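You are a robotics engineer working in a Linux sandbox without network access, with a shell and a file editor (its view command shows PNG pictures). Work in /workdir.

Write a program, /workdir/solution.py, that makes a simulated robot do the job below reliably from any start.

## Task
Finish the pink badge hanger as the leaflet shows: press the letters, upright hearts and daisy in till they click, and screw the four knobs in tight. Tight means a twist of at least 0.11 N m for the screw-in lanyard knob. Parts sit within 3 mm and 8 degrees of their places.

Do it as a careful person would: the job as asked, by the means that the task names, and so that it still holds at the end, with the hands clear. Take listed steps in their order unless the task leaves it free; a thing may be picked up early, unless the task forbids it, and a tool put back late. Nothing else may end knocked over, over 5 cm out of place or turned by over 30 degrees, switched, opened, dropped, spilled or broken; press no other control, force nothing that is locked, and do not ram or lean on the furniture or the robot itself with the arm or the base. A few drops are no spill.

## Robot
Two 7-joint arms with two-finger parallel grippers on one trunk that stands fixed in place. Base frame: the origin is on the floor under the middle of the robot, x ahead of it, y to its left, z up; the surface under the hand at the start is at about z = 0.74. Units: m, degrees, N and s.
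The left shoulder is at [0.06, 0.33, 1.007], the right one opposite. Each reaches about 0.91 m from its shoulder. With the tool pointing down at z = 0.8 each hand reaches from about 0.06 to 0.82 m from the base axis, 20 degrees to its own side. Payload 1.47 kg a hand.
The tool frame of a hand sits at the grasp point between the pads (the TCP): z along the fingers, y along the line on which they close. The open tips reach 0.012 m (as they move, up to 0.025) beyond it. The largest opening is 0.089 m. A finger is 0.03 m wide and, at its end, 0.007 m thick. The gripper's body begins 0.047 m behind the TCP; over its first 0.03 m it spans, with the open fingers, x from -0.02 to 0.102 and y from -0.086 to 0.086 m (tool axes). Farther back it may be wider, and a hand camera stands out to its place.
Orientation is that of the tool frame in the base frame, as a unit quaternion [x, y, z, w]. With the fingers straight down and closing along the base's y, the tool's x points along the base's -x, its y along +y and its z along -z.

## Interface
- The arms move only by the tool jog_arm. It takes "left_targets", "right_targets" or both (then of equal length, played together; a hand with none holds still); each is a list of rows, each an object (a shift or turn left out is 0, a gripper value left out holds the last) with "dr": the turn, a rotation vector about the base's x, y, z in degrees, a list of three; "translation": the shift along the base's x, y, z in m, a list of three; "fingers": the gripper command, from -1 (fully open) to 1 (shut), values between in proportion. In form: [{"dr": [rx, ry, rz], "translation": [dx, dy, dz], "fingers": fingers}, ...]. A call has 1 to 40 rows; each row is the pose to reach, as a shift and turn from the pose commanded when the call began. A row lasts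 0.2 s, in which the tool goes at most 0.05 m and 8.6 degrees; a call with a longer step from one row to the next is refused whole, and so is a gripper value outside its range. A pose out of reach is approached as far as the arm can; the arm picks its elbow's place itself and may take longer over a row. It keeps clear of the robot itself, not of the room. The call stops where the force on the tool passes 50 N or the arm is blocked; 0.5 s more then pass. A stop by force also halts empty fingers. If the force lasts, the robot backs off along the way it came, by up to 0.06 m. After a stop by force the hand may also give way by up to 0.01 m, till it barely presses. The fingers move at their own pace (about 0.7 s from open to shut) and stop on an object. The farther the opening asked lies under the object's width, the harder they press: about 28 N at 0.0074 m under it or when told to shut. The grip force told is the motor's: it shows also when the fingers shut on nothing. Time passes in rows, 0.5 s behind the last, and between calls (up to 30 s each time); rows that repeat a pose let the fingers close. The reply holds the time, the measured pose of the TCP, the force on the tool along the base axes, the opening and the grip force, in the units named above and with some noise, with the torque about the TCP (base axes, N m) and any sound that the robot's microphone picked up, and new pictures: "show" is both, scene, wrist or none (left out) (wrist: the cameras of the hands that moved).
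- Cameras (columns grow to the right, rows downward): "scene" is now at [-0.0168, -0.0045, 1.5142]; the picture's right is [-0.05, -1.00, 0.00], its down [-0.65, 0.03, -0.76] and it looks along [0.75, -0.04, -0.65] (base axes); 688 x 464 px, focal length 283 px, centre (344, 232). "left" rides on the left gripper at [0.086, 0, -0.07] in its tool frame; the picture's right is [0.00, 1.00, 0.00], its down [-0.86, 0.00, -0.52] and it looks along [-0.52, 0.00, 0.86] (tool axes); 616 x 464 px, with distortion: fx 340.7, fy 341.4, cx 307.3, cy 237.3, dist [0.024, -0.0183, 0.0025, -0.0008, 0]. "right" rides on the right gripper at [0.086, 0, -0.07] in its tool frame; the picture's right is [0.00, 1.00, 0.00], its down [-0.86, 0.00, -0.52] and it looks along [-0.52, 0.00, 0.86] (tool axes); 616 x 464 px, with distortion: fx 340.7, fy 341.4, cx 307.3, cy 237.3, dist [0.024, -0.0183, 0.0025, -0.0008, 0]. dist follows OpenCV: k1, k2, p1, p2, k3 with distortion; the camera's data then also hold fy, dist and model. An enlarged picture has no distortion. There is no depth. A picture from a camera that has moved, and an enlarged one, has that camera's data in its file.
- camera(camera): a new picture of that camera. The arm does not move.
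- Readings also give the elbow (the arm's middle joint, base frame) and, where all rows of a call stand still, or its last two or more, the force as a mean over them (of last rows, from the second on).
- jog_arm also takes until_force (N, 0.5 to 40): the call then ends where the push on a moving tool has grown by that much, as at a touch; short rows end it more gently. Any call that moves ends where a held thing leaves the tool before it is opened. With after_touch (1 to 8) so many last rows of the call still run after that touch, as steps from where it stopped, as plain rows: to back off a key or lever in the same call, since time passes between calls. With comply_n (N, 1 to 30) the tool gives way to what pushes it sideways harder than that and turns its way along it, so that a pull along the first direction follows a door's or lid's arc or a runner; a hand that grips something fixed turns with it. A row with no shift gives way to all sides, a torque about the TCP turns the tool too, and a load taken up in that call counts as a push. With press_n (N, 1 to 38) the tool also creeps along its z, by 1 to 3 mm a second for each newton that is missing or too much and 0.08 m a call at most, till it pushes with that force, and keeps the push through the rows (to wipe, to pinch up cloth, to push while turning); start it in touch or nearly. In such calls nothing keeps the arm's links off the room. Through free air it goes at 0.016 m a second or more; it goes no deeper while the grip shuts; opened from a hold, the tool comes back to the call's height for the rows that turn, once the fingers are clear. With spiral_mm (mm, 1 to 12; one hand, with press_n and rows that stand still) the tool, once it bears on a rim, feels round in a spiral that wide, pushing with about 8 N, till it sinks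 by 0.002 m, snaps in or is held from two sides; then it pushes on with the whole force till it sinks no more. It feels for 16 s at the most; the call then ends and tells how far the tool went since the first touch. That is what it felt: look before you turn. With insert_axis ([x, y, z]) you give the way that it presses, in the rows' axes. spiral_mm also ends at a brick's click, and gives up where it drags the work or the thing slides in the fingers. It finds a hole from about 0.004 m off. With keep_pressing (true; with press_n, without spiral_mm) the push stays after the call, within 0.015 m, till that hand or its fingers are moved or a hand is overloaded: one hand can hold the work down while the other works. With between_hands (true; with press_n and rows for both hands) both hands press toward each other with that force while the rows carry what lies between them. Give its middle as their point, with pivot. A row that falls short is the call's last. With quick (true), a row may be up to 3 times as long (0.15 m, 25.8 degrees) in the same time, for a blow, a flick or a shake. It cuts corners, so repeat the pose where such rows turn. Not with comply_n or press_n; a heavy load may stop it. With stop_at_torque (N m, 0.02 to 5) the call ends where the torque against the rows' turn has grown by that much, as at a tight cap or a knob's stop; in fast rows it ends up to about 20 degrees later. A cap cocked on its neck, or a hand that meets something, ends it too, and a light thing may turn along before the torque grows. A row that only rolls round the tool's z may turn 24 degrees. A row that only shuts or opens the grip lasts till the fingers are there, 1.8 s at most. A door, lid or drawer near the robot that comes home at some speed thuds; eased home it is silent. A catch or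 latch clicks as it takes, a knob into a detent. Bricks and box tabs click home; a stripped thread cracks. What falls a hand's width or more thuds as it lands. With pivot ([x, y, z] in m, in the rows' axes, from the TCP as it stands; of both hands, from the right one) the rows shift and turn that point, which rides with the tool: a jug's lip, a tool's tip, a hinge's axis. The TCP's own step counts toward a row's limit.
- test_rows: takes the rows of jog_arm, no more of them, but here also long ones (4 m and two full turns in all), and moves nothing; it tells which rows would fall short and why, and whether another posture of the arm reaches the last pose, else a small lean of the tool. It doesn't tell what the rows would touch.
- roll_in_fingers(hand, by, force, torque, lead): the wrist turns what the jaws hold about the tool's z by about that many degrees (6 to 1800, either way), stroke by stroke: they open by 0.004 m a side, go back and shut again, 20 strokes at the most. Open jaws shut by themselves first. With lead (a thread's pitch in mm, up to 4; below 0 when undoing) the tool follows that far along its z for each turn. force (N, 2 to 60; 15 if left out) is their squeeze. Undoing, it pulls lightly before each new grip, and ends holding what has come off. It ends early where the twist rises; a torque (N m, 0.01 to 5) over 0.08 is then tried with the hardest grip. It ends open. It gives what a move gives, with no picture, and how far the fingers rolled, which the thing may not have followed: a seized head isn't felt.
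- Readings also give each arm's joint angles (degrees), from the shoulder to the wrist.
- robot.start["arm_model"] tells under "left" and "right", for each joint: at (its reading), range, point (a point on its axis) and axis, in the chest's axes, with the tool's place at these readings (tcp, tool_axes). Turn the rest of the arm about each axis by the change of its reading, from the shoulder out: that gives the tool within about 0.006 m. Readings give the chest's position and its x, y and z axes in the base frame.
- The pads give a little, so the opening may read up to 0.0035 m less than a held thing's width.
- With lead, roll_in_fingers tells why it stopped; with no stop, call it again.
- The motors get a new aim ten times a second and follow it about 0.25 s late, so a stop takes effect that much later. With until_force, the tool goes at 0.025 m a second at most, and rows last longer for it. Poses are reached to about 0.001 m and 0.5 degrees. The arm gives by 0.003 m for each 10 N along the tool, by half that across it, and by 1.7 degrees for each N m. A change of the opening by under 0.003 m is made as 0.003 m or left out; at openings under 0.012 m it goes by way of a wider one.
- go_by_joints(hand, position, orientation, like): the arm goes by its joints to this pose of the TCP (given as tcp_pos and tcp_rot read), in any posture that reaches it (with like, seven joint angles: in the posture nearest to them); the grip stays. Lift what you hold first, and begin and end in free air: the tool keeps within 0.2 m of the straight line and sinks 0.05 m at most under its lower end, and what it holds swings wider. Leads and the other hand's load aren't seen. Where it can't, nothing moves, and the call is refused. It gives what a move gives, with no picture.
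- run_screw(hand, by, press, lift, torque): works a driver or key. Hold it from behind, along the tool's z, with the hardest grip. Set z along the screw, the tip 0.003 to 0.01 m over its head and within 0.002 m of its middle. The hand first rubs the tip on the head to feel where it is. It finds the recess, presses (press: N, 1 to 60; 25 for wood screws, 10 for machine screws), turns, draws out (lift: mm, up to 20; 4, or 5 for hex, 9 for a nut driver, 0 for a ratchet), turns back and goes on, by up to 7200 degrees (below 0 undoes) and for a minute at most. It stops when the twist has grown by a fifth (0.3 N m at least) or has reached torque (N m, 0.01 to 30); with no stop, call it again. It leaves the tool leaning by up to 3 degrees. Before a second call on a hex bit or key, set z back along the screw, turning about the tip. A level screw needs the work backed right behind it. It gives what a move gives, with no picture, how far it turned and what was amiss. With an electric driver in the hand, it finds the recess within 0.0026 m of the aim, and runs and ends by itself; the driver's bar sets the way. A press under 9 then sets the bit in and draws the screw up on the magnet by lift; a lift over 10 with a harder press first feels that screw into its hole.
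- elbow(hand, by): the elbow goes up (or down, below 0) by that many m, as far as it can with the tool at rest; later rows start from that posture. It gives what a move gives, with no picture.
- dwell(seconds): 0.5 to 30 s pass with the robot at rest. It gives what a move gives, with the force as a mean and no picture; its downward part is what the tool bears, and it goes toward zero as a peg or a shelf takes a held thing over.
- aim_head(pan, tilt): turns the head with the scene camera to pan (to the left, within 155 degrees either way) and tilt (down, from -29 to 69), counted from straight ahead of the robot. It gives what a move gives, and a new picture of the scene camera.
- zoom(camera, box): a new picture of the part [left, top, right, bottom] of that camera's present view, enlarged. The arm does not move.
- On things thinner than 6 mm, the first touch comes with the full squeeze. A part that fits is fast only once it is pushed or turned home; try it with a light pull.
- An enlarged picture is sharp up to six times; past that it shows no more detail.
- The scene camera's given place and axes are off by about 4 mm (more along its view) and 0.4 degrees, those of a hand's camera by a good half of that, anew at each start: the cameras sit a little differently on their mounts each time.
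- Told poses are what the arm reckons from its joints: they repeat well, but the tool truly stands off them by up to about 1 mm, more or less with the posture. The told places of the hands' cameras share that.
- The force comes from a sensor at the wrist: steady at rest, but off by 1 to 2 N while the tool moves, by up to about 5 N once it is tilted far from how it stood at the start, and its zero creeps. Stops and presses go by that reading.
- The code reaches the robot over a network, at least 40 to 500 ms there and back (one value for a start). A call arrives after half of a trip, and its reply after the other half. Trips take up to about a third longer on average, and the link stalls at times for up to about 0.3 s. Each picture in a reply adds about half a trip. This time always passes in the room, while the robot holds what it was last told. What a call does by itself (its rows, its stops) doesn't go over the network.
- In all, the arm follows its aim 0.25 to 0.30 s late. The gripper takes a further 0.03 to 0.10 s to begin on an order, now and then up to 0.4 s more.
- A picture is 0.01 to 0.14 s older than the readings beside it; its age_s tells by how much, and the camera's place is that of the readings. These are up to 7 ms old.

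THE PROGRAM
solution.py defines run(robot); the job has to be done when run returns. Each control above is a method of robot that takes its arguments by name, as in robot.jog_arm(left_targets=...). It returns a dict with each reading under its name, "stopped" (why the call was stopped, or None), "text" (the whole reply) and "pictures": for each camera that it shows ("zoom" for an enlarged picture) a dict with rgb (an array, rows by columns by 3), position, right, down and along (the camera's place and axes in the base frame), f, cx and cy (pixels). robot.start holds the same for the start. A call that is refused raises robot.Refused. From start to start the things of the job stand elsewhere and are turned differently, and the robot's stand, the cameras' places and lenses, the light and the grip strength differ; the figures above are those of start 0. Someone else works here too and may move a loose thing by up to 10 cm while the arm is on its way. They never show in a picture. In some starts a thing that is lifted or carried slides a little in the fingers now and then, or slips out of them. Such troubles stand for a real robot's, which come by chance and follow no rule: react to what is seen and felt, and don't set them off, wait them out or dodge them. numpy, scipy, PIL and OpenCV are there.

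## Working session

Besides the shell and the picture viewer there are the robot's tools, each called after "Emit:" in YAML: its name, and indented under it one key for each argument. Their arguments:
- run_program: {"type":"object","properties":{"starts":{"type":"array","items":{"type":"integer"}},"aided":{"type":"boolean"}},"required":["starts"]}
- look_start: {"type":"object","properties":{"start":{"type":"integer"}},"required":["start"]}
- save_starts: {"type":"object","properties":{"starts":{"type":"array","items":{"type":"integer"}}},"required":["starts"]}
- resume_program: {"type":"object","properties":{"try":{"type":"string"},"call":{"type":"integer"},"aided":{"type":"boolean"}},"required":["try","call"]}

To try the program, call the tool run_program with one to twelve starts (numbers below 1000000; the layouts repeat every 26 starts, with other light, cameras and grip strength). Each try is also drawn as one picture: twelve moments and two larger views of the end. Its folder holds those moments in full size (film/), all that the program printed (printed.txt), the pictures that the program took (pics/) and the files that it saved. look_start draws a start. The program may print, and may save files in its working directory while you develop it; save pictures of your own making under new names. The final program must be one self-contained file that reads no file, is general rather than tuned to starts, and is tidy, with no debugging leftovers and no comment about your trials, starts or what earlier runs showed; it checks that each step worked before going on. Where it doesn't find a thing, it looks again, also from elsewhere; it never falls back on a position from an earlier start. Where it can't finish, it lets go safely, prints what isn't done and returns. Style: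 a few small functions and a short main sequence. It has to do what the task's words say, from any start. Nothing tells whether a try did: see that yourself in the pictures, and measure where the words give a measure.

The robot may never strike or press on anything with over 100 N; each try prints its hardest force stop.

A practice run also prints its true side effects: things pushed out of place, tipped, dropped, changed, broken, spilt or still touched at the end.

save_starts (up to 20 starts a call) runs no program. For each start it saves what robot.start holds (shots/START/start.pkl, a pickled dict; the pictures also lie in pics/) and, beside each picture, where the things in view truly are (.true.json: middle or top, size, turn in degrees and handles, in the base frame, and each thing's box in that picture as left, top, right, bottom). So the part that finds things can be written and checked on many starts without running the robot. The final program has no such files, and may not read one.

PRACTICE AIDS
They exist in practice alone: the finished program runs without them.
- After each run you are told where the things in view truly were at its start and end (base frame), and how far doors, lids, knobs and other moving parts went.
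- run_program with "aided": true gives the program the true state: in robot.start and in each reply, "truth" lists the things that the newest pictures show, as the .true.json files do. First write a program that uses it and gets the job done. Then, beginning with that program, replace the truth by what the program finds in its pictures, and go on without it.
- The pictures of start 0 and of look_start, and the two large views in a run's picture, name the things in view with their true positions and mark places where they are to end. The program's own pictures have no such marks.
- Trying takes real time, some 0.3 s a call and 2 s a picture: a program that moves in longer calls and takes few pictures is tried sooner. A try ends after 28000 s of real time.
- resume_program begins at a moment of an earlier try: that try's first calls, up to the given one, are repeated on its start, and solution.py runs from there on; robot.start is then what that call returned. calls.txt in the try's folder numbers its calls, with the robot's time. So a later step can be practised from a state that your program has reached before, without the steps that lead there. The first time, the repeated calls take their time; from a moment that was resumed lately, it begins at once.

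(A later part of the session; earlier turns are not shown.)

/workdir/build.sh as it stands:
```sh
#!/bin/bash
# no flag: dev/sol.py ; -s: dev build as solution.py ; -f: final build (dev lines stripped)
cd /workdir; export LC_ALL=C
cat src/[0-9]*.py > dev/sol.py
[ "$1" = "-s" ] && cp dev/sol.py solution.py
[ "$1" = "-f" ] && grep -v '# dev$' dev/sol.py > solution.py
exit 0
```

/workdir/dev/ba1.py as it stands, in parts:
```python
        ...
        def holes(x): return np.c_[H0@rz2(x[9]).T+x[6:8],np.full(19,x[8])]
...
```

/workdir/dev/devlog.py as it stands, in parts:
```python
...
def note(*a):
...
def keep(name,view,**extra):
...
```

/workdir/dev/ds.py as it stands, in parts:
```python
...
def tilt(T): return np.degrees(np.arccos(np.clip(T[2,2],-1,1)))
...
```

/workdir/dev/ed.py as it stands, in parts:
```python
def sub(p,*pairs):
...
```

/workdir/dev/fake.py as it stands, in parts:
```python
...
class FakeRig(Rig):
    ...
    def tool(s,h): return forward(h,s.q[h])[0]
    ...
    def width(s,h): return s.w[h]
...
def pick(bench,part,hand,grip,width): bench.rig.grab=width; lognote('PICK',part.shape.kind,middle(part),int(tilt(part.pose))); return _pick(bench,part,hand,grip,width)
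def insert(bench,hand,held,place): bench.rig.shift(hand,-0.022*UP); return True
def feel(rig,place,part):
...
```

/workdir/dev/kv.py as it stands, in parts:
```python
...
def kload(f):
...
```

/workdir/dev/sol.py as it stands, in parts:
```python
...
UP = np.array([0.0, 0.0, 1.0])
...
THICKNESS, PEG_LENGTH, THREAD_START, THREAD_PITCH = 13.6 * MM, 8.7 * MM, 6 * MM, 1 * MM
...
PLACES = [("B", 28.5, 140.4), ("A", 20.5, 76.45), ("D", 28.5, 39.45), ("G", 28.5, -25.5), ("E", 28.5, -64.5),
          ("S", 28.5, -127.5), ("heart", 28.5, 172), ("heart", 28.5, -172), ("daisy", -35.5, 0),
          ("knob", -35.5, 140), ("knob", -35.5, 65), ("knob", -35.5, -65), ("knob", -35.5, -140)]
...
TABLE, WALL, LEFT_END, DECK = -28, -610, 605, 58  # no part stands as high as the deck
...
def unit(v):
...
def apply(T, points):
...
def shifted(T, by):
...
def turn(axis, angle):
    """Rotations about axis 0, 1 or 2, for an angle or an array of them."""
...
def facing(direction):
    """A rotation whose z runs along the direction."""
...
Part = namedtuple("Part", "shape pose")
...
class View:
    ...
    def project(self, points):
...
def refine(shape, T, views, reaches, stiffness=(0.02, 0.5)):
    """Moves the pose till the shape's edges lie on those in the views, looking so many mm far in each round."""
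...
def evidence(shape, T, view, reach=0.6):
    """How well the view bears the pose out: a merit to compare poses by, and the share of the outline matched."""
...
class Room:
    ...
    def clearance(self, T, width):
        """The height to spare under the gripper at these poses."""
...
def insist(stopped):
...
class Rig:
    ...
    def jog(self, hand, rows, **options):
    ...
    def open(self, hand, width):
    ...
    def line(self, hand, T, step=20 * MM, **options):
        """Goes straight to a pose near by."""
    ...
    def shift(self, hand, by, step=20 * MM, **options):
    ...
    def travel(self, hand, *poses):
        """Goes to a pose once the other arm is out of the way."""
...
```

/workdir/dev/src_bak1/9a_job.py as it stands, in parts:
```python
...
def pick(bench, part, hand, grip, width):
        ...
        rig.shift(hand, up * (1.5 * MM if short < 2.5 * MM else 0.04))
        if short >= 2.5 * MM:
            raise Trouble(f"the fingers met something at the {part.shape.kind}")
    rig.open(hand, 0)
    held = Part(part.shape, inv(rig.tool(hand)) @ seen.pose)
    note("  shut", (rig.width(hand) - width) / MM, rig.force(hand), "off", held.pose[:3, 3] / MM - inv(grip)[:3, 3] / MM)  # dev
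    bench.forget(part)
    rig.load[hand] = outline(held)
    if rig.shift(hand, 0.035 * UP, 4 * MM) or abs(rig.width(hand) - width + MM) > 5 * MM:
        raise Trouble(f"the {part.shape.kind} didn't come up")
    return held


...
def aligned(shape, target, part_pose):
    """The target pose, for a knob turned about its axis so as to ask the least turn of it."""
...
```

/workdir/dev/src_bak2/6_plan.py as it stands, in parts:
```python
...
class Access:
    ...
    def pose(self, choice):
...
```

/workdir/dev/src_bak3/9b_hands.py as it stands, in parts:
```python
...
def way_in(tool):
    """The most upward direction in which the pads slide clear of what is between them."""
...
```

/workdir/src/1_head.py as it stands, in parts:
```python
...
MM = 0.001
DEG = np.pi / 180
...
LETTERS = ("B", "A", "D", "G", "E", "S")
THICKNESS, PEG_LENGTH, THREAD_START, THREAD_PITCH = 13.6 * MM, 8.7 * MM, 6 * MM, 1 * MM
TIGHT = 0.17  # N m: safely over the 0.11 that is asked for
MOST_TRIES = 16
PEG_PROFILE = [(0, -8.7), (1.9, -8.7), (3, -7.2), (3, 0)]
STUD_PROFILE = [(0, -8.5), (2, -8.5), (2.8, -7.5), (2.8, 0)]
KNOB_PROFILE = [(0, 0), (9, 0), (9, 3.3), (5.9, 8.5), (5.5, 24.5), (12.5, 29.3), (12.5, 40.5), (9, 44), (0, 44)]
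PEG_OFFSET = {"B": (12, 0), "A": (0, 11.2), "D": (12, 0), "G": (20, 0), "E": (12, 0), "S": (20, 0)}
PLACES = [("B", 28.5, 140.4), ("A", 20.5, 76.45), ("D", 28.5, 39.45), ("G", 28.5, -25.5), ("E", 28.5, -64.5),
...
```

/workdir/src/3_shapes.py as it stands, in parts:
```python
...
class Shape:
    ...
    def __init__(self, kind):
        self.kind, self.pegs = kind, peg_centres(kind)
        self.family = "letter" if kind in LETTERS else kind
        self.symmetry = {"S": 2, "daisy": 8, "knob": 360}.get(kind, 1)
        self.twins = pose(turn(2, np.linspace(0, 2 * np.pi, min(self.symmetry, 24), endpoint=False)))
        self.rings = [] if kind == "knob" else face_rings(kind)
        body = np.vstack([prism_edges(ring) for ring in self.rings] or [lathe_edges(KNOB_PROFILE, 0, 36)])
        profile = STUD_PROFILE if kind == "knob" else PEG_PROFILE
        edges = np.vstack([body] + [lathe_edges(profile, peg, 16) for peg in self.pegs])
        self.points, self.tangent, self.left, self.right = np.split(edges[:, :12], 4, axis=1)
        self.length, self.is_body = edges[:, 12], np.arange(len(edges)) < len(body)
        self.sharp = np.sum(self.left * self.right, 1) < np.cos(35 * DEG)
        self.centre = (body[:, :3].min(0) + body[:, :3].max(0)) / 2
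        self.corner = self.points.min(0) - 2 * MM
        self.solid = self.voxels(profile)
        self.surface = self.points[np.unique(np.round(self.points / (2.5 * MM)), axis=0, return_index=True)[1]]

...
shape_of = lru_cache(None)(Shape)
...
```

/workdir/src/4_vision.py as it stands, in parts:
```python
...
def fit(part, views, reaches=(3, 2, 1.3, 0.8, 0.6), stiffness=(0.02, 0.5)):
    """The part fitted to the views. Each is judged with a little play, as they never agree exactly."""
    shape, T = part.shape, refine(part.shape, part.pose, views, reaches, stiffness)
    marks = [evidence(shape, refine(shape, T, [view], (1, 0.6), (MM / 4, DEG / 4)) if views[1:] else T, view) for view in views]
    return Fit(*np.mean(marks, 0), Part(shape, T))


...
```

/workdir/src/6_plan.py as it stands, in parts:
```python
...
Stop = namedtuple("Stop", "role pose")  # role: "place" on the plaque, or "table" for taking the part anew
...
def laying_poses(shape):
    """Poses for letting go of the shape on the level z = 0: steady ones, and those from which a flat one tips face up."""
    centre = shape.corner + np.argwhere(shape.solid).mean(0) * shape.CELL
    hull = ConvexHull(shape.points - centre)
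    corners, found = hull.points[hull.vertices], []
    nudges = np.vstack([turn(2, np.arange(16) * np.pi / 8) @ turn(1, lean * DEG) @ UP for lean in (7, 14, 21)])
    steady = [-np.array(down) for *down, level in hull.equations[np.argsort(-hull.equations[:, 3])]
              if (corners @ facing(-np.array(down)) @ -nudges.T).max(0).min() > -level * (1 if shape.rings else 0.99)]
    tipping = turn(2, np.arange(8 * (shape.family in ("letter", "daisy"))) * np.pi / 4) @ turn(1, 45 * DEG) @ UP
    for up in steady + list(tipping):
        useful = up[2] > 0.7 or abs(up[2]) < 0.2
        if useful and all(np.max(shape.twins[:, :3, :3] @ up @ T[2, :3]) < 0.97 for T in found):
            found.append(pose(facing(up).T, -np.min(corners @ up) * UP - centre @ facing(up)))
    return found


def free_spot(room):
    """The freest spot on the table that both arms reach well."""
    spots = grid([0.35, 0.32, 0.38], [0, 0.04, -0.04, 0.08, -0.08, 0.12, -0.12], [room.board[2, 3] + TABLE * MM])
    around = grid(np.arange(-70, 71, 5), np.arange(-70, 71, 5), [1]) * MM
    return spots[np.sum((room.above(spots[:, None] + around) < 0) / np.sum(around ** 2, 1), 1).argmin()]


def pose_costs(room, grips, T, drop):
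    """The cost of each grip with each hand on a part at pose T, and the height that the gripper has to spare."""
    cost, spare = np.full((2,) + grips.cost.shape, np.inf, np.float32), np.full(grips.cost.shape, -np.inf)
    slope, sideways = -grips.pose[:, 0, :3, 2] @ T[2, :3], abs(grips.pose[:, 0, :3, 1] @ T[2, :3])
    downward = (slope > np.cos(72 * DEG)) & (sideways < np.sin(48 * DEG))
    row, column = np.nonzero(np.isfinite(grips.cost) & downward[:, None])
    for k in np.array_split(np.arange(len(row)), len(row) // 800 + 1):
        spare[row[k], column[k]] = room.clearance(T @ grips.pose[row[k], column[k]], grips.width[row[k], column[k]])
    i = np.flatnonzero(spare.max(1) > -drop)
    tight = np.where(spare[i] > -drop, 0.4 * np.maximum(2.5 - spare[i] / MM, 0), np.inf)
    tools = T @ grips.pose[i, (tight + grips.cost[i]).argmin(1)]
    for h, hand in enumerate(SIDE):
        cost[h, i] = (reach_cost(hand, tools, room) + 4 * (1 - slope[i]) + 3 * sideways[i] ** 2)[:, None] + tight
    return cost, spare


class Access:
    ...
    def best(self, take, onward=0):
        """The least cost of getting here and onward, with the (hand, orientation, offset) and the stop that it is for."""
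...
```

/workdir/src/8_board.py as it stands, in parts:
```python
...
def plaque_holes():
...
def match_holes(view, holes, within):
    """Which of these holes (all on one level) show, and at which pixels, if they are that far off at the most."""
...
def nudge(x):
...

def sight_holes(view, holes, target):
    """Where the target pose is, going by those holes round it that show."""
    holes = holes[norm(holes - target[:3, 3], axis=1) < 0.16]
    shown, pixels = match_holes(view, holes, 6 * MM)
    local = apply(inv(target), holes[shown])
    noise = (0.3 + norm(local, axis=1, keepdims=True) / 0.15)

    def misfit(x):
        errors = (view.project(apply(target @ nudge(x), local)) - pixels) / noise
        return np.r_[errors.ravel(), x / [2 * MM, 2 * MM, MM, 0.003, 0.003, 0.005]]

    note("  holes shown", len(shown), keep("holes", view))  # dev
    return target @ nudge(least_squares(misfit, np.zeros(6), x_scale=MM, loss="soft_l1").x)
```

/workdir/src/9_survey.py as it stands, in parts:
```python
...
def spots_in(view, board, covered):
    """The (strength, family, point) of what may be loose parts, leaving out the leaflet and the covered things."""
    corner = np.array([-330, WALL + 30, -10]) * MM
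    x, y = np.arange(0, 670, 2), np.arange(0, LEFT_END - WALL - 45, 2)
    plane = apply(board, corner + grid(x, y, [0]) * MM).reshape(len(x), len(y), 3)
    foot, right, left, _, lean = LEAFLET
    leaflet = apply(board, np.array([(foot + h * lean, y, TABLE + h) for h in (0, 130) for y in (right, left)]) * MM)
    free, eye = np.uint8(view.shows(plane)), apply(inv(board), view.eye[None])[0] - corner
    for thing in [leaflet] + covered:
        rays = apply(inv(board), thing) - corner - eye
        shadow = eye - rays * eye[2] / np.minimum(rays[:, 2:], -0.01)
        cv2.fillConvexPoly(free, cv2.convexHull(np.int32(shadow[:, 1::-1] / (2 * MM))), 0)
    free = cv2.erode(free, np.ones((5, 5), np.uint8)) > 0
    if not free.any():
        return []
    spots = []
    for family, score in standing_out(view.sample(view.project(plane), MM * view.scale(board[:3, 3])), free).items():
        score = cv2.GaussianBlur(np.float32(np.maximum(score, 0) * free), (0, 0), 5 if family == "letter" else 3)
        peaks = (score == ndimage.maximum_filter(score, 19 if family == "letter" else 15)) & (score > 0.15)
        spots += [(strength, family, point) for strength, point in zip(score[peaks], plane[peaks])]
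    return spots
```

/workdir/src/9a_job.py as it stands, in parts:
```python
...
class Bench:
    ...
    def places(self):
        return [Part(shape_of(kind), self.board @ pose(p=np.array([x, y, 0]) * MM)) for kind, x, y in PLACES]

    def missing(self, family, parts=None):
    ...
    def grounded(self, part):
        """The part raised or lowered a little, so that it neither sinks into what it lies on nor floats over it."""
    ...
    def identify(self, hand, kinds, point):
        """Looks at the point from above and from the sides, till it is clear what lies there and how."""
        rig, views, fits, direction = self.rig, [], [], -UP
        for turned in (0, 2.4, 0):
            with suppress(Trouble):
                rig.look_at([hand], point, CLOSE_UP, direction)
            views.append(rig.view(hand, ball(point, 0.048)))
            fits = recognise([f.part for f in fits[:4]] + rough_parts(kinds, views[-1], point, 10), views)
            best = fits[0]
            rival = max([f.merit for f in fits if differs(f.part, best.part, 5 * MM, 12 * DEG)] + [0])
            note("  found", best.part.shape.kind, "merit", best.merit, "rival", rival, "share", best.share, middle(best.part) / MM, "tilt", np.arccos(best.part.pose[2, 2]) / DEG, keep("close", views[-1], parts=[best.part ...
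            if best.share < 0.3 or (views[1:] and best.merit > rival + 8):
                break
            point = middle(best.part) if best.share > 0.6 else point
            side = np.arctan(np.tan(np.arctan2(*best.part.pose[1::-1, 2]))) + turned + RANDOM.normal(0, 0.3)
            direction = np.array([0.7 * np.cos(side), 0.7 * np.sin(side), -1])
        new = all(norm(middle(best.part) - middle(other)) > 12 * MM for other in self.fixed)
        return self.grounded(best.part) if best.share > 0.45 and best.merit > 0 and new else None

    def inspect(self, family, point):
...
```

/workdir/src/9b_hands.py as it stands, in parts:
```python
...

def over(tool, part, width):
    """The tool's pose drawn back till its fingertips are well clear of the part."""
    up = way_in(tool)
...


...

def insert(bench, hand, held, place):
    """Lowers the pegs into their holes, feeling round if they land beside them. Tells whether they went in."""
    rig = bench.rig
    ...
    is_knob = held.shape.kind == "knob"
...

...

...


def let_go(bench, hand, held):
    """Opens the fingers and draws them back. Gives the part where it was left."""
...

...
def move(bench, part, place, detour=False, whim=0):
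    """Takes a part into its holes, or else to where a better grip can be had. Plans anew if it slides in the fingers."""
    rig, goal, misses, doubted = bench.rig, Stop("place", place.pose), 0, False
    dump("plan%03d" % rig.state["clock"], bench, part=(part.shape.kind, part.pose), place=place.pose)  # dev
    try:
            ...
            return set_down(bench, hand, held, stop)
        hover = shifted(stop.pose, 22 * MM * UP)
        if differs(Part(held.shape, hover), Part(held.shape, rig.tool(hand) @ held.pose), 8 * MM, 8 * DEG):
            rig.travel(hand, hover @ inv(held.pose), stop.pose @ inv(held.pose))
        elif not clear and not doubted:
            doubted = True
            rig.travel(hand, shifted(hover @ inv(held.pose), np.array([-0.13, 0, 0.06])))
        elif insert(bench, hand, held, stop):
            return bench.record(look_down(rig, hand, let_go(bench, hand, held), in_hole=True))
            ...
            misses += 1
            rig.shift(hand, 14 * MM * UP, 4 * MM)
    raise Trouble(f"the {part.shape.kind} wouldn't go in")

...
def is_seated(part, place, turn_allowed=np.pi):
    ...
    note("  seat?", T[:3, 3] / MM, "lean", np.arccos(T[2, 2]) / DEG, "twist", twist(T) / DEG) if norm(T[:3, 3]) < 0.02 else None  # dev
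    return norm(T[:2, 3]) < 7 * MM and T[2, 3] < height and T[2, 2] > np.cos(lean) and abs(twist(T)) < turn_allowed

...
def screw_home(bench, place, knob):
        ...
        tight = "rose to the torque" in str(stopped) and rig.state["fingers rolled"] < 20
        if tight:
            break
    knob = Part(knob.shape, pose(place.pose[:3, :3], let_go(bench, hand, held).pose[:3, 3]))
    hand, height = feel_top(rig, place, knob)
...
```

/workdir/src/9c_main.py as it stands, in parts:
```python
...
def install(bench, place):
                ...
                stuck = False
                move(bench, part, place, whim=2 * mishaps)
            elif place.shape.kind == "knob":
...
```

```bash
cd /workdir/dev; cat ed.py; cat ev1.py; cat ds.py | head -60; awk -F'[][ ]' '($2>=128 && $2<=160)' ../runs/016_start75/log.txt | cut -c1-180; grep -n "found A" ../runs/016_start75/log.txt | head -3
```

```text
def sub(p,*pairs):
    p='/workdir/src/'+p; s=open(p).read()
    for a,b in pairs:
        assert s.count(a)==1,(p,a,s.count(a))
        s=s.replace(a,b)
    open(p,'w').write(s)
from ds import *
from mos import mosaic
starts=[int(a) for a in sys.argv[1:]] or S007
rng=np.random.default_rng(0); bad=[];lab=[];out={};t0=time.time();n=0;errs=[];gaps=[]
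for s,i,t,V in dataset(starts):
    k=kind_of(t['name']); kinds=LETTERS if k in LETTERS else (k,)
    p=np.array(t['centre'])+rng.normal(0,0.004,3)+[0,0,0.003]
    r=recognise(rough_parts(kinds,V[0],p,10),V[:1])
    r=recognise([f.part for f in r[:4]]+rough_parts(kinds,V[1],middle(r[0].part) if r[0].share>.6 else p,8),V); n+=1
    m,sh,(S,T)=r[0]; kk=S.kind
    e=(bbox_centre(S,T)-t['centre'])*1000; dt=tilt(T)-t['tilt']
    gap=m-max([x.merit for x in r if differs(x.part,r[0].part,5*MM,.2)]+[0]); errs.append(np.r_[e,dt,sh]); gaps.append(gap)
    if kk!=k or norm(e)>4 or abs(dt)>3 or sh<0.65 or gap<8:
        print(s,i,k,kk,'err',e.round(1),'tilt',t['tilt'],round(tilt(T),1),'merit %.0f share %.2f gap %.0f'%(m,sh,gap))
errs=np.array(errs); print(n,(time.time()-t0)/n,'s each; median',np.median(errs,0),'mad',np.median(abs(errs-np.median(errs,0)),0),np.percentile(gaps,[5,10,25,50]))
import pickle,glob,time,sys
from sol import *
np.set_printoptions(precision=3,suppress=True,linewidth=170)
CAL=pickle.load(open('/workdir/dev/cal007.pickle','rb'))
S007=(0,5,8,10,11,13,20,22,25,14,3,1)
def mount_of(x): return pose(Rotation.from_rotvec(x[3:6]).as_matrix(),x[:3])
def kind_of(name):
    k=name.split()[-1]; return k.upper() if len(k)==1 else k
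def dataset(starts=S007):
    for s in starts:
        parts=pickle.load(open(f'/workdir/runs/007_start{s}/parts.pickle','rb'))
        for i,t in enumerate(parts):
            D=[pickle.load(open(f,'rb')) for f in sorted(glob.glob(f'/workdir/runs/007_start{s}/*part{i:02d}*.pkl'))]
            yield s,i,t,[View(d,mount_of(CAL[s,d['cam']])) for d in D]
def bbox_centre(shape,T): return apply(T,((shape.points.min(0)+shape.points.max(0))/2)[None])[0]
def tilt(T): return np.degrees(np.arccos(np.clip(T[2,2],-1,1)))
def draw(view,items,crop=None):
    im=np.ascontiguousarray((255*(view.rgb/255.)**0.7).astype(np.uint8)[:,:,::-1])
    for kind,T in items:
        e=Edges(shape_of(kind),T,view)
        for p,o in zip(view.project(apply(T,e.shape.points[e.i])),e.outer): cv2.circle(im,tuple(np.int32(p*8)),12 if view.scale(T[:3,3])>2500 else 4,(0,255,0) if o else (255,255,0),-1,cv2.LINE_AA,3)
    return im
[128 243s]   held 0.71 shift [-0.11  0.51  0.59] turn [0.15 0.13 0.22] k043
[132 250s]   held 0.74 shift [ 0.28 -0.08  0.21] turn [ 0.27 -3.83  0.01] k044
[132 250s]   holes shown 4 k045
[134 256s]   holes [-0.59 -0.01 -0.62] touch [0.05 0.3  0.36]
[136 258s]   see B right share 0.81 moved [0.09 0.02 0.17] [0.67 0.   0.24] k046
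[136 258s]   seat? [-0.47  0.31  0.03] lean 0.52 twist 0.03
[142 269s]   fingertips at [0.52 0.58 0.72] right
[143 272s]   pressed 24 [-0.6, -0.1, 23.5] snap
[145 276s] === DONE B
[145 276s]   best stop place inf [ 0.58 -0.15  0.77] 1.00
[145 276s] DRAG A right [-0.02 -0.03  0.  ] z [ 0.22 -0.13 -0.97] of 9
[152 294s]   dragged [-14.75 -26.5  -10.99] [-0.5, 0.3, -0.2] None
[158 302s] inspect letter right [ 0.78 -0.54  0.75] k047 [-0.3   0.27  0.63]
[160 305s]   found A merit 28.80 rival 26.36 share 0.54 [ 794.32 -518.76  742.92] tilt 93.32 k048
35:[106 195s]   found A merit 52.66 rival 18.82 share 0.62 [ 795.74 -516.83  751.78] tilt 89.76 k035
60:[160 305s]   found A merit 28.80 rival 26.36 share 0.54 [ 794.32 -518.76  742.92] tilt 93.32 k048
61:[163 311s]   found A merit 44.45 rival 38.01 share 0.65 [ 795.44 -516.23  751.5 ] tilt 89.77 k049
```

```bash
cd /workdir/dev; python - <<'E'
from ed import sub
sub('1_head.py',
('13.6 * MM, 8.7 * MM, 6 * MM, 1 * MM','13 * MM, 9 * MM, 6 * MM, 1 * MM'),
('''PEG_PROFILE = [(0, -8.7), (1.9, -8.7), (3, -7.2), (3, 0)]
STUD_PROFILE = [(0, -8.5), (2, -8.5), (2.8, -7.5), (2.8, 0)]
KNOB_PROFILE = [(0, 0), (9, 0), (9, 3.3), (5.9, 8.5), (5.5, 24.5), (12.5, 29.3), (12.5, 40.5), (9, 44), (0, 44)]
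''','''THIN_PEG, THICK_PEG = [(0, -9), (1.7, -9), (2.5, -7.5), (2.5, 0)], [(0, -9), (1.9, -9), (2.95, -7.5), (2.95, 0)]
KNOB_PROFILE = [(0, 0), (9, 0), (9, 2.9), (5.8, 8.1), (5.5, 24), (12.5, 29), (12.5, 40), (9.1, 43.5), (0, 43.5)]
'''))
sub('3_shapes.py',('profile = STUD_PROFILE if kind == "knob" else PEG_PROFILE','profile = THIN_PEG if kind in LETTERS else THICK_PEG'))
E
cd ..; ./build.sh; cd dev; cat > seqs.py <<'E'
"""replays the identify sequences of runs with the present code"""
import re,sys,sol
from kv import *
def sequences(run):
    out=[];cur=[]
    for l in open(f'/workdir/runs/{run}/log.txt'):
        m=re.search(r'found (\w+) merit (\S+) rival (\S+) share (\S+) \[(.*?)\] tilt (\S+) (k\d+)',l)
        if m:
            cur.append((m[1],float(m[2]),float(m[3]),float(m[4]),np.array(m[5].split(),float)*MM,m[7]))
            if cur[-1][3]<0.3 or len(cur)==3 or (len(cur)>1 and cur[-1][1]>cur[-1][2]+8): out.append(cur); cur=[]
        elif 'inspect' in l and cur: out.append(cur); cur=[]
    return out
def load_view(run,k): return kload(glob.glob(f'/workdir/runs/{run}/{k}_*')[0])
if __name__=='__main__':
  res=[]
  for run in sorted(r.split('/')[-1] for r in glob.glob('/workdir/runs/%s_*'%sys.argv[1])):
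    for seq in sequences(run):
        if len(seq)<2: continue
        V=[load_view(run,s[5]) for s in seq]; kind,T=V[-1].parts[0]; S=shape_of(kind)
        T=refine(S,T,V,(3,2,1.3,.8,.6)); row=[]
        for reaches,play in (((1,.6),(MM/4,DEG/4)),((1.5,1,.6),(MM,DEG/4)),((2,1,.6),(MM,DEG/4))):
            row+=list(np.mean([evidence(S,refine(S,T,[v],reaches,play),v) for v in V],0))
        res.append((run,seq[-1][5],kind,len(seq),seq[-1][1],seq[-1][3],*row))
  res.sort(key=lambda r:r[-2])
  for r in res[:22]: print(*r[:4],np.array(r[4:]))
  print(len(res),np.percentile([r[4:] for r in res],[5,25,50],axis=0))
E
(python seqs.py 015 > /tmp/s15.txt &); python seqs.py 016; sleep 5; cat /tmp/s15.txt
```

```text
016_start73 k041 B 2 [-44.31    0.25  -46.911   0.252 -46.309   0.254 -47.032   0.251]
016_start55 k033 S 3 [-43.53    0.24  -46.741   0.221 -43.705   0.228 -43.544   0.229]
016_start55 k036 D 3 [-27.37    0.4   -23.043   0.402 -22.928   0.402 -23.053   0.402]
016_start55 k039 D 3 [-22.9     0.45  -20.383   0.438 -20.139   0.439 -19.976   0.439]
016_start63 k035 D 3 [-14.32    0.47   -7.471   0.483  -7.168   0.485  -7.062   0.485]
016_start63 k072 E 3 [1.51  0.62  6.076 0.615 6.588 0.617 6.482 0.617]
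016_start63 k066 G 3 [ 4.49   0.64  10.194  0.646  9.895  0.645  9.685  0.646]
016_start63 k038 G 3 [ 9.41   0.69  13.705  0.677 13.475  0.676 13.373  0.675]
016_start63 k154 knob 2 [17.97   0.43  15.437  0.413 16.758  0.42  16.329  0.42 ]
016_start65 k005 heart 2 [25.9    0.72  30.241  0.763 31.657  0.784 31.672  0.784]
016_start63 k009 daisy 2 [21.94   0.59  22.146  0.623 37.518  0.732 36.576  0.728]
016_start63 k116 heart 2 [14.58   0.38  33.248  0.686 36.949  0.704 37.038  0.706]
016_start82 k020 daisy 2 [30.49   0.71  35.057  0.701 37.228  0.714 37.042  0.715]
016_start65 k017 daisy 2 [32.87   0.75  32.774  0.738 37.002  0.758 37.106  0.76 ]
016_start90 k035 heart 2 [28.35   0.74  41.     0.859 41.14   0.875 40.962  0.875]
016_start75 k127 knob 2 [24.13   0.48  42.292  0.586 43.375  0.596 43.092  0.595]
016_start55 k174 heart 2 [44.02   0.91  47.439  0.946 47.595  0.947 48.069  0.948]
016_start62 k101 heart 2 [46.46   0.86  50.477  0.923 50.618  0.927 50.926  0.928]
016_start63 k166 knob 2 [45.54   0.58  45.216  0.572 51.177  0.616 51.323  0.617]
016_start53 k020 daisy 2 [51.99   0.83  52.552  0.815 52.068  0.811 52.017  0.809]
016_start53 k023 knob 2 [32.67   0.54  41.547  0.558 53.431  0.62  52.97   0.618]
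016_start55 k023 heart 2 [49.22   0.81  53.612  0.855 53.748  0.858 53.324  0.853]
247 [[18.6    0.473 23.499  0.547 37.315  0.654 37.061  0.675]
 [46.105  0.65  62.414  0.772 70.248  0.813 70.693  0.815]
 [70.03   0.74  89.077  0.833 96.772  0.862 97.79   0.863]]
015_start64 k029 knob 2 [29.56   0.47   6.266  0.43   5.02   0.495  5.246  0.498]
015_start49 k017 knob 2 [19.2    0.42  18.515  0.414  8.842  0.404  9.167  0.407]
015_start64 k005 daisy 2 [19.77   0.63  14.485  0.586 20.88   0.635 20.547  0.631]
015_start64 k008 knob 2 [47.89   0.64  32.255  0.52  42.04   0.619 42.009  0.619]
015_start64 k035 heart 2 [43.81   0.91  42.947  0.918 43.32   0.922 43.456  0.923]
015_start36 k014 daisy 2 [33.65   0.72  38.392  0.741 43.239  0.759 43.461  0.763]
015_start56 k081 heart 2 [43.22   0.9   46.828  0.937 47.097  0.941 47.032  0.94 ]
015_start59 k008 heart 2 [45.84   0.85  48.774  0.881 49.156  0.884 48.988  0.883]
015_start40 k087 heart 2 [34.82   0.76  47.879  0.858 49.659  0.867 49.812  0.868]
015_start58 k014 daisy 2 [43.85   0.77  48.665  0.747 51.213  0.767 51.116  0.766]
015_start46 k096 heart 2 [24.82   0.61  21.89   0.588 51.549  0.931 51.462  0.93 ]
015_start27 k138 heart 2 [43.37   0.65  48.742  0.817 52.83   0.85  52.511  0.85 ]
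015_start56 k131 knob 2 [46.07   0.59  52.357  0.646 53.169  0.654 53.39   0.655]
015_start51 k037 heart 3 [44.25   0.79  53.355  0.884 53.69   0.889 53.918  0.892]
015_start40 k014 daisy 2 [48.6    0.75  48.164  0.744 53.966  0.796 54.225  0.798]
015_start71 k026 heart 2 [51.42   0.92  54.188  0.948 54.512  0.953 54.36   0.951]
015_start71 k076 heart 2 [43.77   0.8   53.912  0.905 54.886  0.916 54.68   0.914]
015_start27 k193 heart 2 [33.48   0.66  54.673  0.903 55.532  0.92  55.22   0.917]
015_start27 k233 heart 2 [35.27   0.71  55.454  0.94  56.719  0.944 55.265  0.941]
015_start64 k017 heart 2 [50.75   0.88  53.471  0.868 55.933  0.894 56.154  0.897]
015_start27 k198 heart 2 [37.92   0.7   55.929  0.926 56.445  0.929 56.179  0.928]
015_start56 k137 knob 2 [47.09   0.6   56.747  0.656 56.536  0.657 56.433  0.656]
315 [[33.428  0.587 48.078  0.641 54.774  0.666 54.584  0.667]
 [46.08   0.67  62.091  0.781 64.13   0.817 64.067  0.816]
 [62.6    0.75  73.112  0.85  76.037  0.881 76.689  0.881]]
```

```bash
cd /workdir/dev; python kv.py 4 400 016_start63 153 154 037 038 015_start64 028 029 004 005 015_start49 016 017 016_start55 038 039
```

```text
(no output)
```

View /workdir/v/m.png

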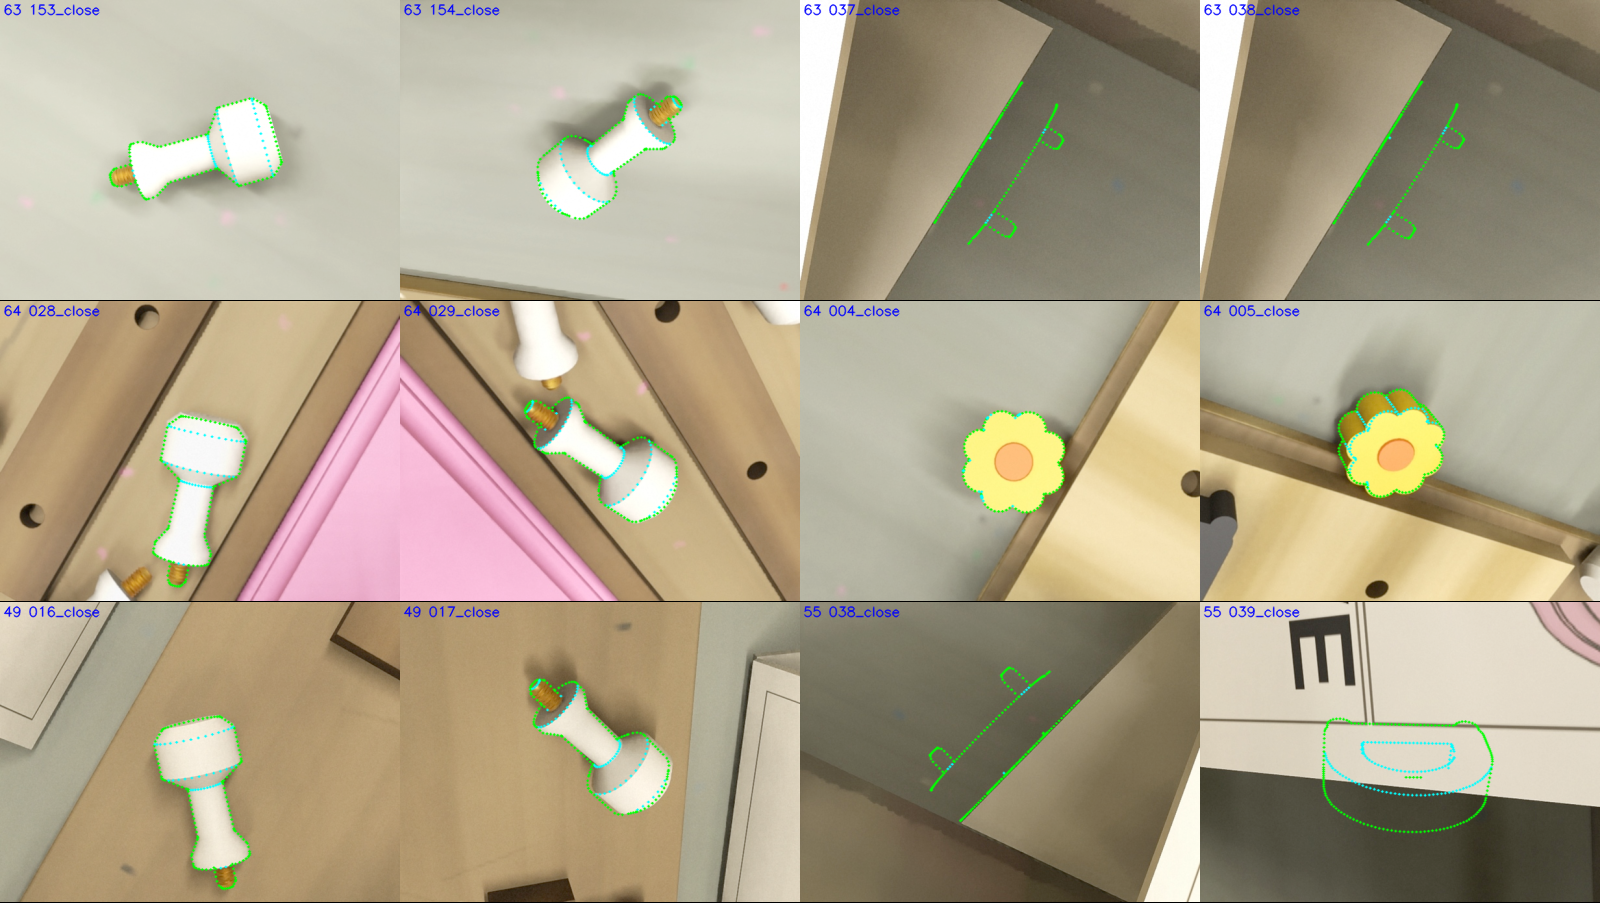

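```bash
cd /workdir/dev; python - <<'E'
from ed import sub
sub('4_vision.py',('refine(shape, T, [view], (1, 0.6), (MM / 4, DEG / 4))','refine(shape, T, [view], (1.5, 1, 0.6), (MM, DEG / 4))'))
E
cd ..; ./build.sh; cd dev; cat > seqs2.py <<'E'
from seqs import *
res=[]
for run in sorted(r.split('/')[-1] for r in glob.glob('/workdir/runs/%s_*'%sys.argv[1])):
    for seq in sequences(run):
        V=[load_view(run,s[5]) for s in seq]; kind,T=V[-1].parts[0]; S=shape_of(kind)
        f=max((fit(Part(S,T),[v]) for v in V),key=lambda f:f.merit)
        res.append((run,seq[-1][5],kind,len(seq),seq[-1][1],seq[-1][3],f.merit,f.share))
for fam in ('letter','knob','heart','daisy'):
    r=sorted((r for r in res if shape_of(r[2]).family==fam and r[-2]>-15),key=lambda r:r[-2])
    for x in r[:7 if fam=='letter' else 3]: print(*x[:4],np.array(x[4:]))
E
(python seqs2.py 015 > /tmp/s15.txt &); python seqs2.py 016; sleep 15; cat /tmp/s15.txt
```

```text
016_start55 k039 D 3 [-22.9     0.45    0.744   0.541]
016_start55 k033 S 3 [-43.53    0.24    6.026   0.556]
016_start63 k072 E 3 [1.51  0.62  6.67  0.616]
016_start63 k035 D 3 [-14.32    0.47    8.399   0.575]
016_start55 k036 D 3 [-27.37    0.4    10.525   0.623]
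016_start63 k066 G 3 [ 4.49   0.64  12.538  0.643]
016_start63 k038 G 3 [ 9.41   0.69  17.696  0.689]
016_start75 k127 knob 2 [24.13   0.48  43.997  0.659]
016_start82 k023 knob 2 [69.64   0.78  62.863  0.759]
016_start75 k023 knob 2 [73.47   0.73  70.568  0.778]
016_start90 k035 heart 2 [28.35   0.74  52.869  0.946]
016_start65 k005 heart 2 [25.9    0.72  52.958  0.869]
016_start55 k174 heart 2 [44.02   0.91  55.264  0.964]
016_start54 k023 daisy 2 [59.94   0.85  67.001  0.784]
016_start53 k020 daisy 2 [51.99   0.83  67.412  0.832]
016_start90 k005 daisy 2 [48.45   0.75  67.722  0.731]
015_start56 k029 A 2 [62.56   0.73  84.618  0.858]
015_start71 k032 A 2 [67.25   0.7   99.712  0.811]
015_start27 k037 A 2 [ 54.03    0.72  105.393   0.933]
015_start50 k038 A 2 [ 90.48    0.84  108.395   0.883]
015_start51 k040 A 2 [ 94.73    0.77  113.024   0.868]
015_start71 k008 E 2 [ 88.58    0.73  114.914   0.798]
015_start56 k032 D 2 [110.31    0.86  116.304   0.856]
015_start64 k023 knob 2 [72.67   0.68  46.548  0.667]
015_start56 k137 knob 2 [47.09   0.6   58.625  0.725]
015_start56 k131 knob 2 [46.07   0.59  58.747  0.71 ]
015_start56 k081 heart 2 [43.22   0.9   49.701  0.959]
015_start64 k035 heart 2 [43.81   0.91  52.631  0.95 ]
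015_start71 k026 heart 2 [51.42   0.92  53.986  0.952]
015_start36 k014 daisy 2 [33.65   0.72  68.348  0.733]
015_start58 k014 daisy 2 [43.85   0.77  68.809  0.765]
015_start71 k011 daisy 2 [40.18   0.82  72.754  0.821]
```

```bash
cd /workdir; grep -h "rolled" runs/01[56]_*/log.txt | sed -E 's/.*rolled [-0-9.]+ //; s/\[.*//' | sort | uniq -c; cd dev; python - <<'E'
from ed import sub
# ghosts
sub('9a_job.py',
('''        return self.grounded(best.part) if best.share > 0.45 and best.merit > 0 and new else None
''','''        real = max(fit(best.part, [view]).merit for view in views) > (28 if best.part.shape.family == "letter" else 8)
        return self.grounded(best.part) if real and new else None
'''),
('''        return [Part(shape_of(kind), self.board @ pose(p=np.array([x, y, 0]) * MM)) for kind, x, y in PLACES]
''','''        for kind, x, y in PLACES:
            yield Part(shape_of(kind), self.board @ pose(p=np.array([x, y, 0]) * MM))

    def follow(self, drift):
        """Takes note that the plaque has been pushed aside a little."""
        self.board = shifted(self.board, drift)
        self.fixed = [Part(part.shape, shifted(part.pose, drift)) for part in self.fixed]
'''))
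sub('9_survey.py',
('''    leaflet = apply(board, np.array([(foot + h * lean, y, TABLE + h) for h in (0, 130) for y in (right, left)]) * MM)
''','''    leaflet = apply(board, np.array([(x, y, TABLE + h) for h in (0, 130) for x in (foot + h * lean, 450) for y in (right, left)]) * MM)
'''))
# tipping, way in
sub('6_plan.py',
('''    corners, found = hull.points[hull.vertices], []
    nudges = np.vstack([turn(2, np.arange(16) * np.pi / 8) @ turn(1, lean * DEG) @ UP for lean in (7, 14, 21)])
    steady = [-np.array(down) for *down, level in hull.equations[np.argsort(-hull.equations[:, 3])]
              if (corners @ facing(-np.array(down)) @ -nudges.T).max(0).min() > -level * (1 if shape.rings else 0.99)]
    tipping = turn(2, np.arange(8 * (shape.family in ("letter", "daisy"))) * np.pi / 4) @ turn(1, 45 * DEG) @ UP
    for up in steady + list(tipping):
        useful = up[2] > 0.7 or abs(up[2]) < 0.2
        if useful and all(np.max(shape.twins[:, :3, :3] @ up @ T[2, :3]) < 0.97 for T in found):
            found.append(pose(facing(up).T, -np.min(corners @ up) * UP - centre @ facing(up)))
    return found
''','''    corners, found = hull.points[hull.vertices], []

    def leaning(sides, leans):
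        return turn(2, np.array(sides) * DEG)[:, None] @ turn(1, np.array(leans) * DEG) @ UP

    def height(up):
        return np.max(-up @ corners.T, -1)

    def is_steady(up):
        return height(leaning(range(0, 360, 20), (7, 14, 21)) @ facing(up).T).min() > height(up) * (1 if shape.rings else 0.99)

    def tips_face_up(side):
        ridge = height(leaning(range(side - 25, side + 26, 5), range(45, 91, 3))).max(1).min()
        return shape.rings and ridge > height(leaning([side], [45])) + 0.3 * MM

    steady = filter(is_steady, -hull.equations[np.argsort(-hull.equations[:, 3]), :3])
    for up in [*steady, *(leaning([side], [45])[0, 0] for side in range(0, 360, 30) if tips_face_up(side))]:
        useful = up[2] > 0.7 or abs(up[2]) < 0.2
        if useful and all(np.max(shape.twins[:, :3, :3] @ up @ T[2, :3]) < 0.95 for T in found):
            found.append(pose(facing(up).T, height(up) * UP - centre @ facing(up)))
    return found
'''),
('''    cost, spare = np.full((2,) + grips.cost.shape, np.inf, np.float32), np.full(grips.cost.shape, -np.inf)
''','''    cost = np.full((2,) + grips.cost.shape, np.inf, np.float32)
'''),
('''    row, column = np.nonzero(np.isfinite(grips.cost) & downward[:, None])
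    for k in np.array_split(np.arange(len(row)), len(row) // 800 + 1):
        spare[row[k], column[k]] = room.clearance(T @ grips.pose[row[k], column[k]], grips.width[row[k], column[k]])
''','''    spare = np.where(np.isfinite(grips.cost) & downward[:, None], np.inf, -np.inf)
    for back in (0, 8 * MM, 18 * MM):
        pending = np.argwhere((spare > -drop) & ((sideways[:, None] > 0.15) | (back == 0)))
        for k in map(tuple, np.array_split(pending.T, len(pending) // 800 + 1, 1)):
            tools = T @ grips.pose[k]
            spare[k] = np.minimum(spare[k], room.clearance(shifted(tools, back * way_in(tools)), grips.width[k]))
'''),
('''    """The cost of each grip with each hand on a part at pose T, and the height that the gripper has to spare."""''',
 '''    """The cost of each grip with each hand on a part at pose T, and the height to spare there and on the way in."""'''))
sub('8_board.py',
('''def sight_holes(view, holes, target):''','''def sight_holes(views, holes, target):'''),
('''    shown, pixels = match_holes(view, holes, 6 * MM)
    local = apply(inv(target), holes[shown])
    noise = (0.3 + norm(local, axis=1, keepdims=True) / 0.15)

    def misfit(x):
        errors = (view.project(apply(target @ nudge(x), local)) - pixels) / noise
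        return np.r_[errors.ravel(), x / [2 * MM, 2 * MM, MM, 0.003, 0.003, 0.005]]

    note("  holes shown", len(shown), keep("holes", view))  # dev
''','''    matches = [match_holes(view, holes, 8 * MM) for view in views]
    local = apply(inv(target), holes)
    noise = 0.3 + norm(local, axis=1, keepdims=True) / 0.15

    def misfit(x):
        errors = [((view.project(apply(target @ nudge(x), local[shown])) - pixels) / noise[shown]).ravel()
                  for view, (shown, pixels) in zip(views, matches)]
        return np.concatenate(errors + [x / [3 * MM, 3 * MM, MM, 0.003, 0.003, 0.005]])

    note("  holes shown", *[len(m[0]) for m in matches], "nearest", [int(norm(local[m[0]], axis=1).min(initial=1) / MM) for m in matches], *[keep("holes", view, target=target) for view in views])  # dev
'''))
s=open('/workdir/src/9b_hands.py').read()
a=s.index('def insert('); b=s.index('def let_go(')
s=s[:a]+'''def approach(rig, hand, home):
    """Comes to hover over the tool's home by way of a spot from which the load doesn't hide its hole. Gives that view."""
    risen = shifted(home, HOVER * UP + 0.025 * UP)
    rig.travel(hand, shifted(risen, -0.035 * unit(home[:3, 0] * [1, 1, 0])), home)
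    view = rig.view(hand)
    insist(rig.line(hand, risen, until_force=5) or rig.line(hand, shifted(home, HOVER * UP), 5 * MM, until_force=5))
    return view


def touch_down(rig, hand, home):
    """Lowers the tool toward its home from just over where pegs would land. Tells how far over it the touch came."""
    if not rig.line(hand, shifted(home, (PEG_LENGTH + 3 * MM) * UP), 4 * MM, until_force=5):
        rig.line(hand, shifted(home, -MM * UP), 0.8 * MM, until_force=3)
    note("  touch", (rig.tool(hand) - home)[:3, 3] / MM)  # dev
    return rig.tool(hand)[2, 3] - home[2, 3]


def find_thread(rig, hand, home):
    """Dabs a knob's stud down, ring by ring, till it sinks to where the thread begins. Tells whether it did."""
    highest = 0
    for radius, count in ((0, 1), (1.5 * MM, 6), (0, 1), (2.8 * MM, 12)):
        for offset in turn(2, np.arange(count) * 2 * np.pi / count) @ [radius, 0, 0]:
            height = touch_down(rig, hand, shifted(home, offset))
            highest = max(highest, height)
            if not THREAD_START - 2 * MM < height < PEG_LENGTH + 2 * MM:
                return False
            if height < max(THREAD_START + MM, highest - 2 * MM):
                return True
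    return False


def find_holes(rig, hand, home):
    """Pushes the pegs into their holes, feeling round if they land beside them. Tells whether they went in."""
    enough = np.clip(1.8 * MM - rig.room.clearance(home, rig.width(hand)), 4.5 * MM, 5.6 * MM)

    def left():
        return rig.tool(hand)[2, 3] - home[2, 3]

    if enough < touch_down(rig, hand, home) < PEG_LENGTH - 2 * MM:
        rig.line(hand, shifted(home, -MM * UP), 0.5 * MM, until_force=7)
        note("  pushed", (rig.tool(hand) - home)[:3, 3] / MM)  # dev
    if enough < left() < PEG_LENGTH + 1.2 * MM:
        rig.jog(hand, [{}] * 2, press_n=9, spiral_mm=3, insert_axis=[0, 0, -1])
        note("  spiral", (rig.tool(hand) - home)[:3, 3] / MM, rig.state["stopped"])  # dev
    return left() < enough


def insert(bench, hand, held, place, views):
    """Sets the held part into its holes, where the views show them. Tells whether it went in."""
    rig = bench.rig
    target = Part(held.shape, sight_holes(views, apply(bench.board, plaque_holes()), place.pose))
    home = aligned(target, rig.tool(hand) @ held.pose).pose @ inv(held.pose)
    note("  holes", (target.pose - place.pose)[:3, 3] / MM)  # dev
    went_in = (find_holes if held.shape.rings else find_thread)(rig, hand, home)
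    if went_in:
        bench.follow((target.pose - place.pose)[:3, 3] * [0.5, 0.5, 0])
    return went_in


'''+s[b:]
open('/workdir/src/9b_hands.py','w').write(s)
sub('9b_hands.py',
('''def over(tool, part, width):''','''HOVER = 22 * MM


def over(tool, part, width):'''),
('''    rig, goal, misses, doubted = bench.rig, Stop("place", place.pose), 0, False
''','''    rig, goal, views, misses, doubted = bench.rig, Stop("place", place.pose), [], 0, False
'''),
('''        hover = shifted(stop.pose, 22 * MM * UP)
''','''        hover = shifted(stop.pose, HOVER * UP)
'''),
('''            rig.travel(hand, hover @ inv(held.pose), stop.pose @ inv(held.pose))
''','''            views = [approach(rig, hand, stop.pose @ inv(held.pose))]
'''),
('''insert(bench, hand, held, stop):''','''insert(bench, hand, held, stop, views + [rig.view(hand)]):'''),
('''            rig.shift(hand, 14 * MM * UP, 4 * MM)
''','''            rig.shift(hand, 0.035 * UP, 4 * MM)
'''),
('''    return norm(T[:2, 3]) < 7 * MM and''','''    return norm(T[:2, 3]) < 8 * MM and'''),
('''        if tight:
            break
''','''        if tight or "shut on nothing" in str(stopped):
            break
'''))
sub('9c_main.py',('whim=2 * mishaps)','whim=2 * mishaps + max(tries - 3, 0))'))
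s=open('fake.py').read()
s=s.replace("def insert(bench,hand,held,place):","def insert(bench,hand,held,place,views):")
open('fake.py','w').write(s)
E
cd ..; ./build.sh; cd dev; python - <<'E'
from fake import *
for k in list(LETTERS)+['heart','daisy','knob']:
    S=shape_of(k); print(k,[(int(round(np.degrees(np.arctan2(T[2,1],T[2,0])))),int(round(tilt(T)))) for T in laying_poses(S)])
E
```

```text
    188 None 
      1 the grip shut on nothing 
      4 the jaws are shut, and hold nothing 
    184 the twist at the wrist rose to the torque asked for 
B [(90, 17), (-90, 90), (96, 90), (0, 90), (-180, 90), (0, 45), (30, 45), (60, 45), (90, 45), (150, 45), (180, 45), (-150, 45), (-90, 45), (-30, 45)]
A [(-180, 15), (-114, 90), (114, 90), (0, 90), (0, 45), (60, 45), (120, 45), (180, 45), (-120, 45), (-60, 45)]
D [(90, 16), (-90, 90), (90, 90), (0, 45), (30, 45), (60, 45), (90, 45), (120, 45), (150, 45), (180, 45), (-150, 45), (-90, 45), (-30, 45)]
G [(-90, 23), (90, 24), (0, 0), (103, 90), (-88, 90), (170, 90), (30, 45), (60, 45), (90, 45), (150, 45), (-120, 45), (-90, 45), (-60, 45)]
E [(90, 17), (-90, 90), (90, 90), (0, 90), (-180, 90), (0, 45), (30, 45), (90, 45), (150, 45), (180, 45), (-150, 45), (-90, 45), (-30, 45)]
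S [(-90, 29), (0, 0), (-87, 90), (172, 90), (150, 45)]
heart [(-180, 90), (-47, 90), (47, 90), (-180, 39), (120, 45), (-120, 45)]
daisy [(67, 34), (68, 90)]
knob [(45, 83)]
```

```bash
cd /workdir/dev; cat > tip.py <<'E'
from fake import *
import re,collections
out=collections.defaultdict(list)
for f in sorted(glob.glob('/workdir/runs/01[56]_*/log.txt')):
    want=None;last=None
    L=open(f).read().split('\n')
    for i,l in enumerate(L):
        m=re.search(r'best stop table \S+ \[.*?\] (\S+)',l)
        if m: t=round(np.degrees(np.arccos(float(m[1]))))
        m=re.search(r'MOVE (\w+) \w+ to table',l)
        if m: want=(m[1],t); last=None
        elif want and 'found' in l: last=float(re.search(r'tilt (\S+)',l)[1])
        elif want and last is not None and ('best stop' in l or 'TROUBLE' in l): out[want].append(int(last)); want=None
for k in sorted(out): print(k,out[k])
for k in ['A','S','G','daisy','heart']:
    S=shape_of(k); c=S.corner+np.argwhere(S.solid).mean(0)*S.CELL; P=S.points-c; print(k,c/MM)
    H=lambda a,t:np.max(-(turn(2,a*DEG)@turn(1,t*DEG)@UP)@P.T)/MM
    for a in {'A':(0,90,114,135,180),'S':(0,45,90,135),'G':(0,180,-135),'daisy':(0,22),'heart':(0,47,90,120,180)}[k]: print('  ',a,np.array([H(a,t) for t in range(15,95,5)]).round(1))
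E
python tip.py
```

```text
Traceback (most recent call last):
  File "/workdir/dev/tip.py", line 12, in <module>
    elif want and 'found' in l: last=float(re.search(r'tilt (\S+)',l)[1])
                                           ~~~~~~~~~~~~~~~~~~~~~~~~~~^^^
TypeError: 'NoneType' object is not subscriptable
```

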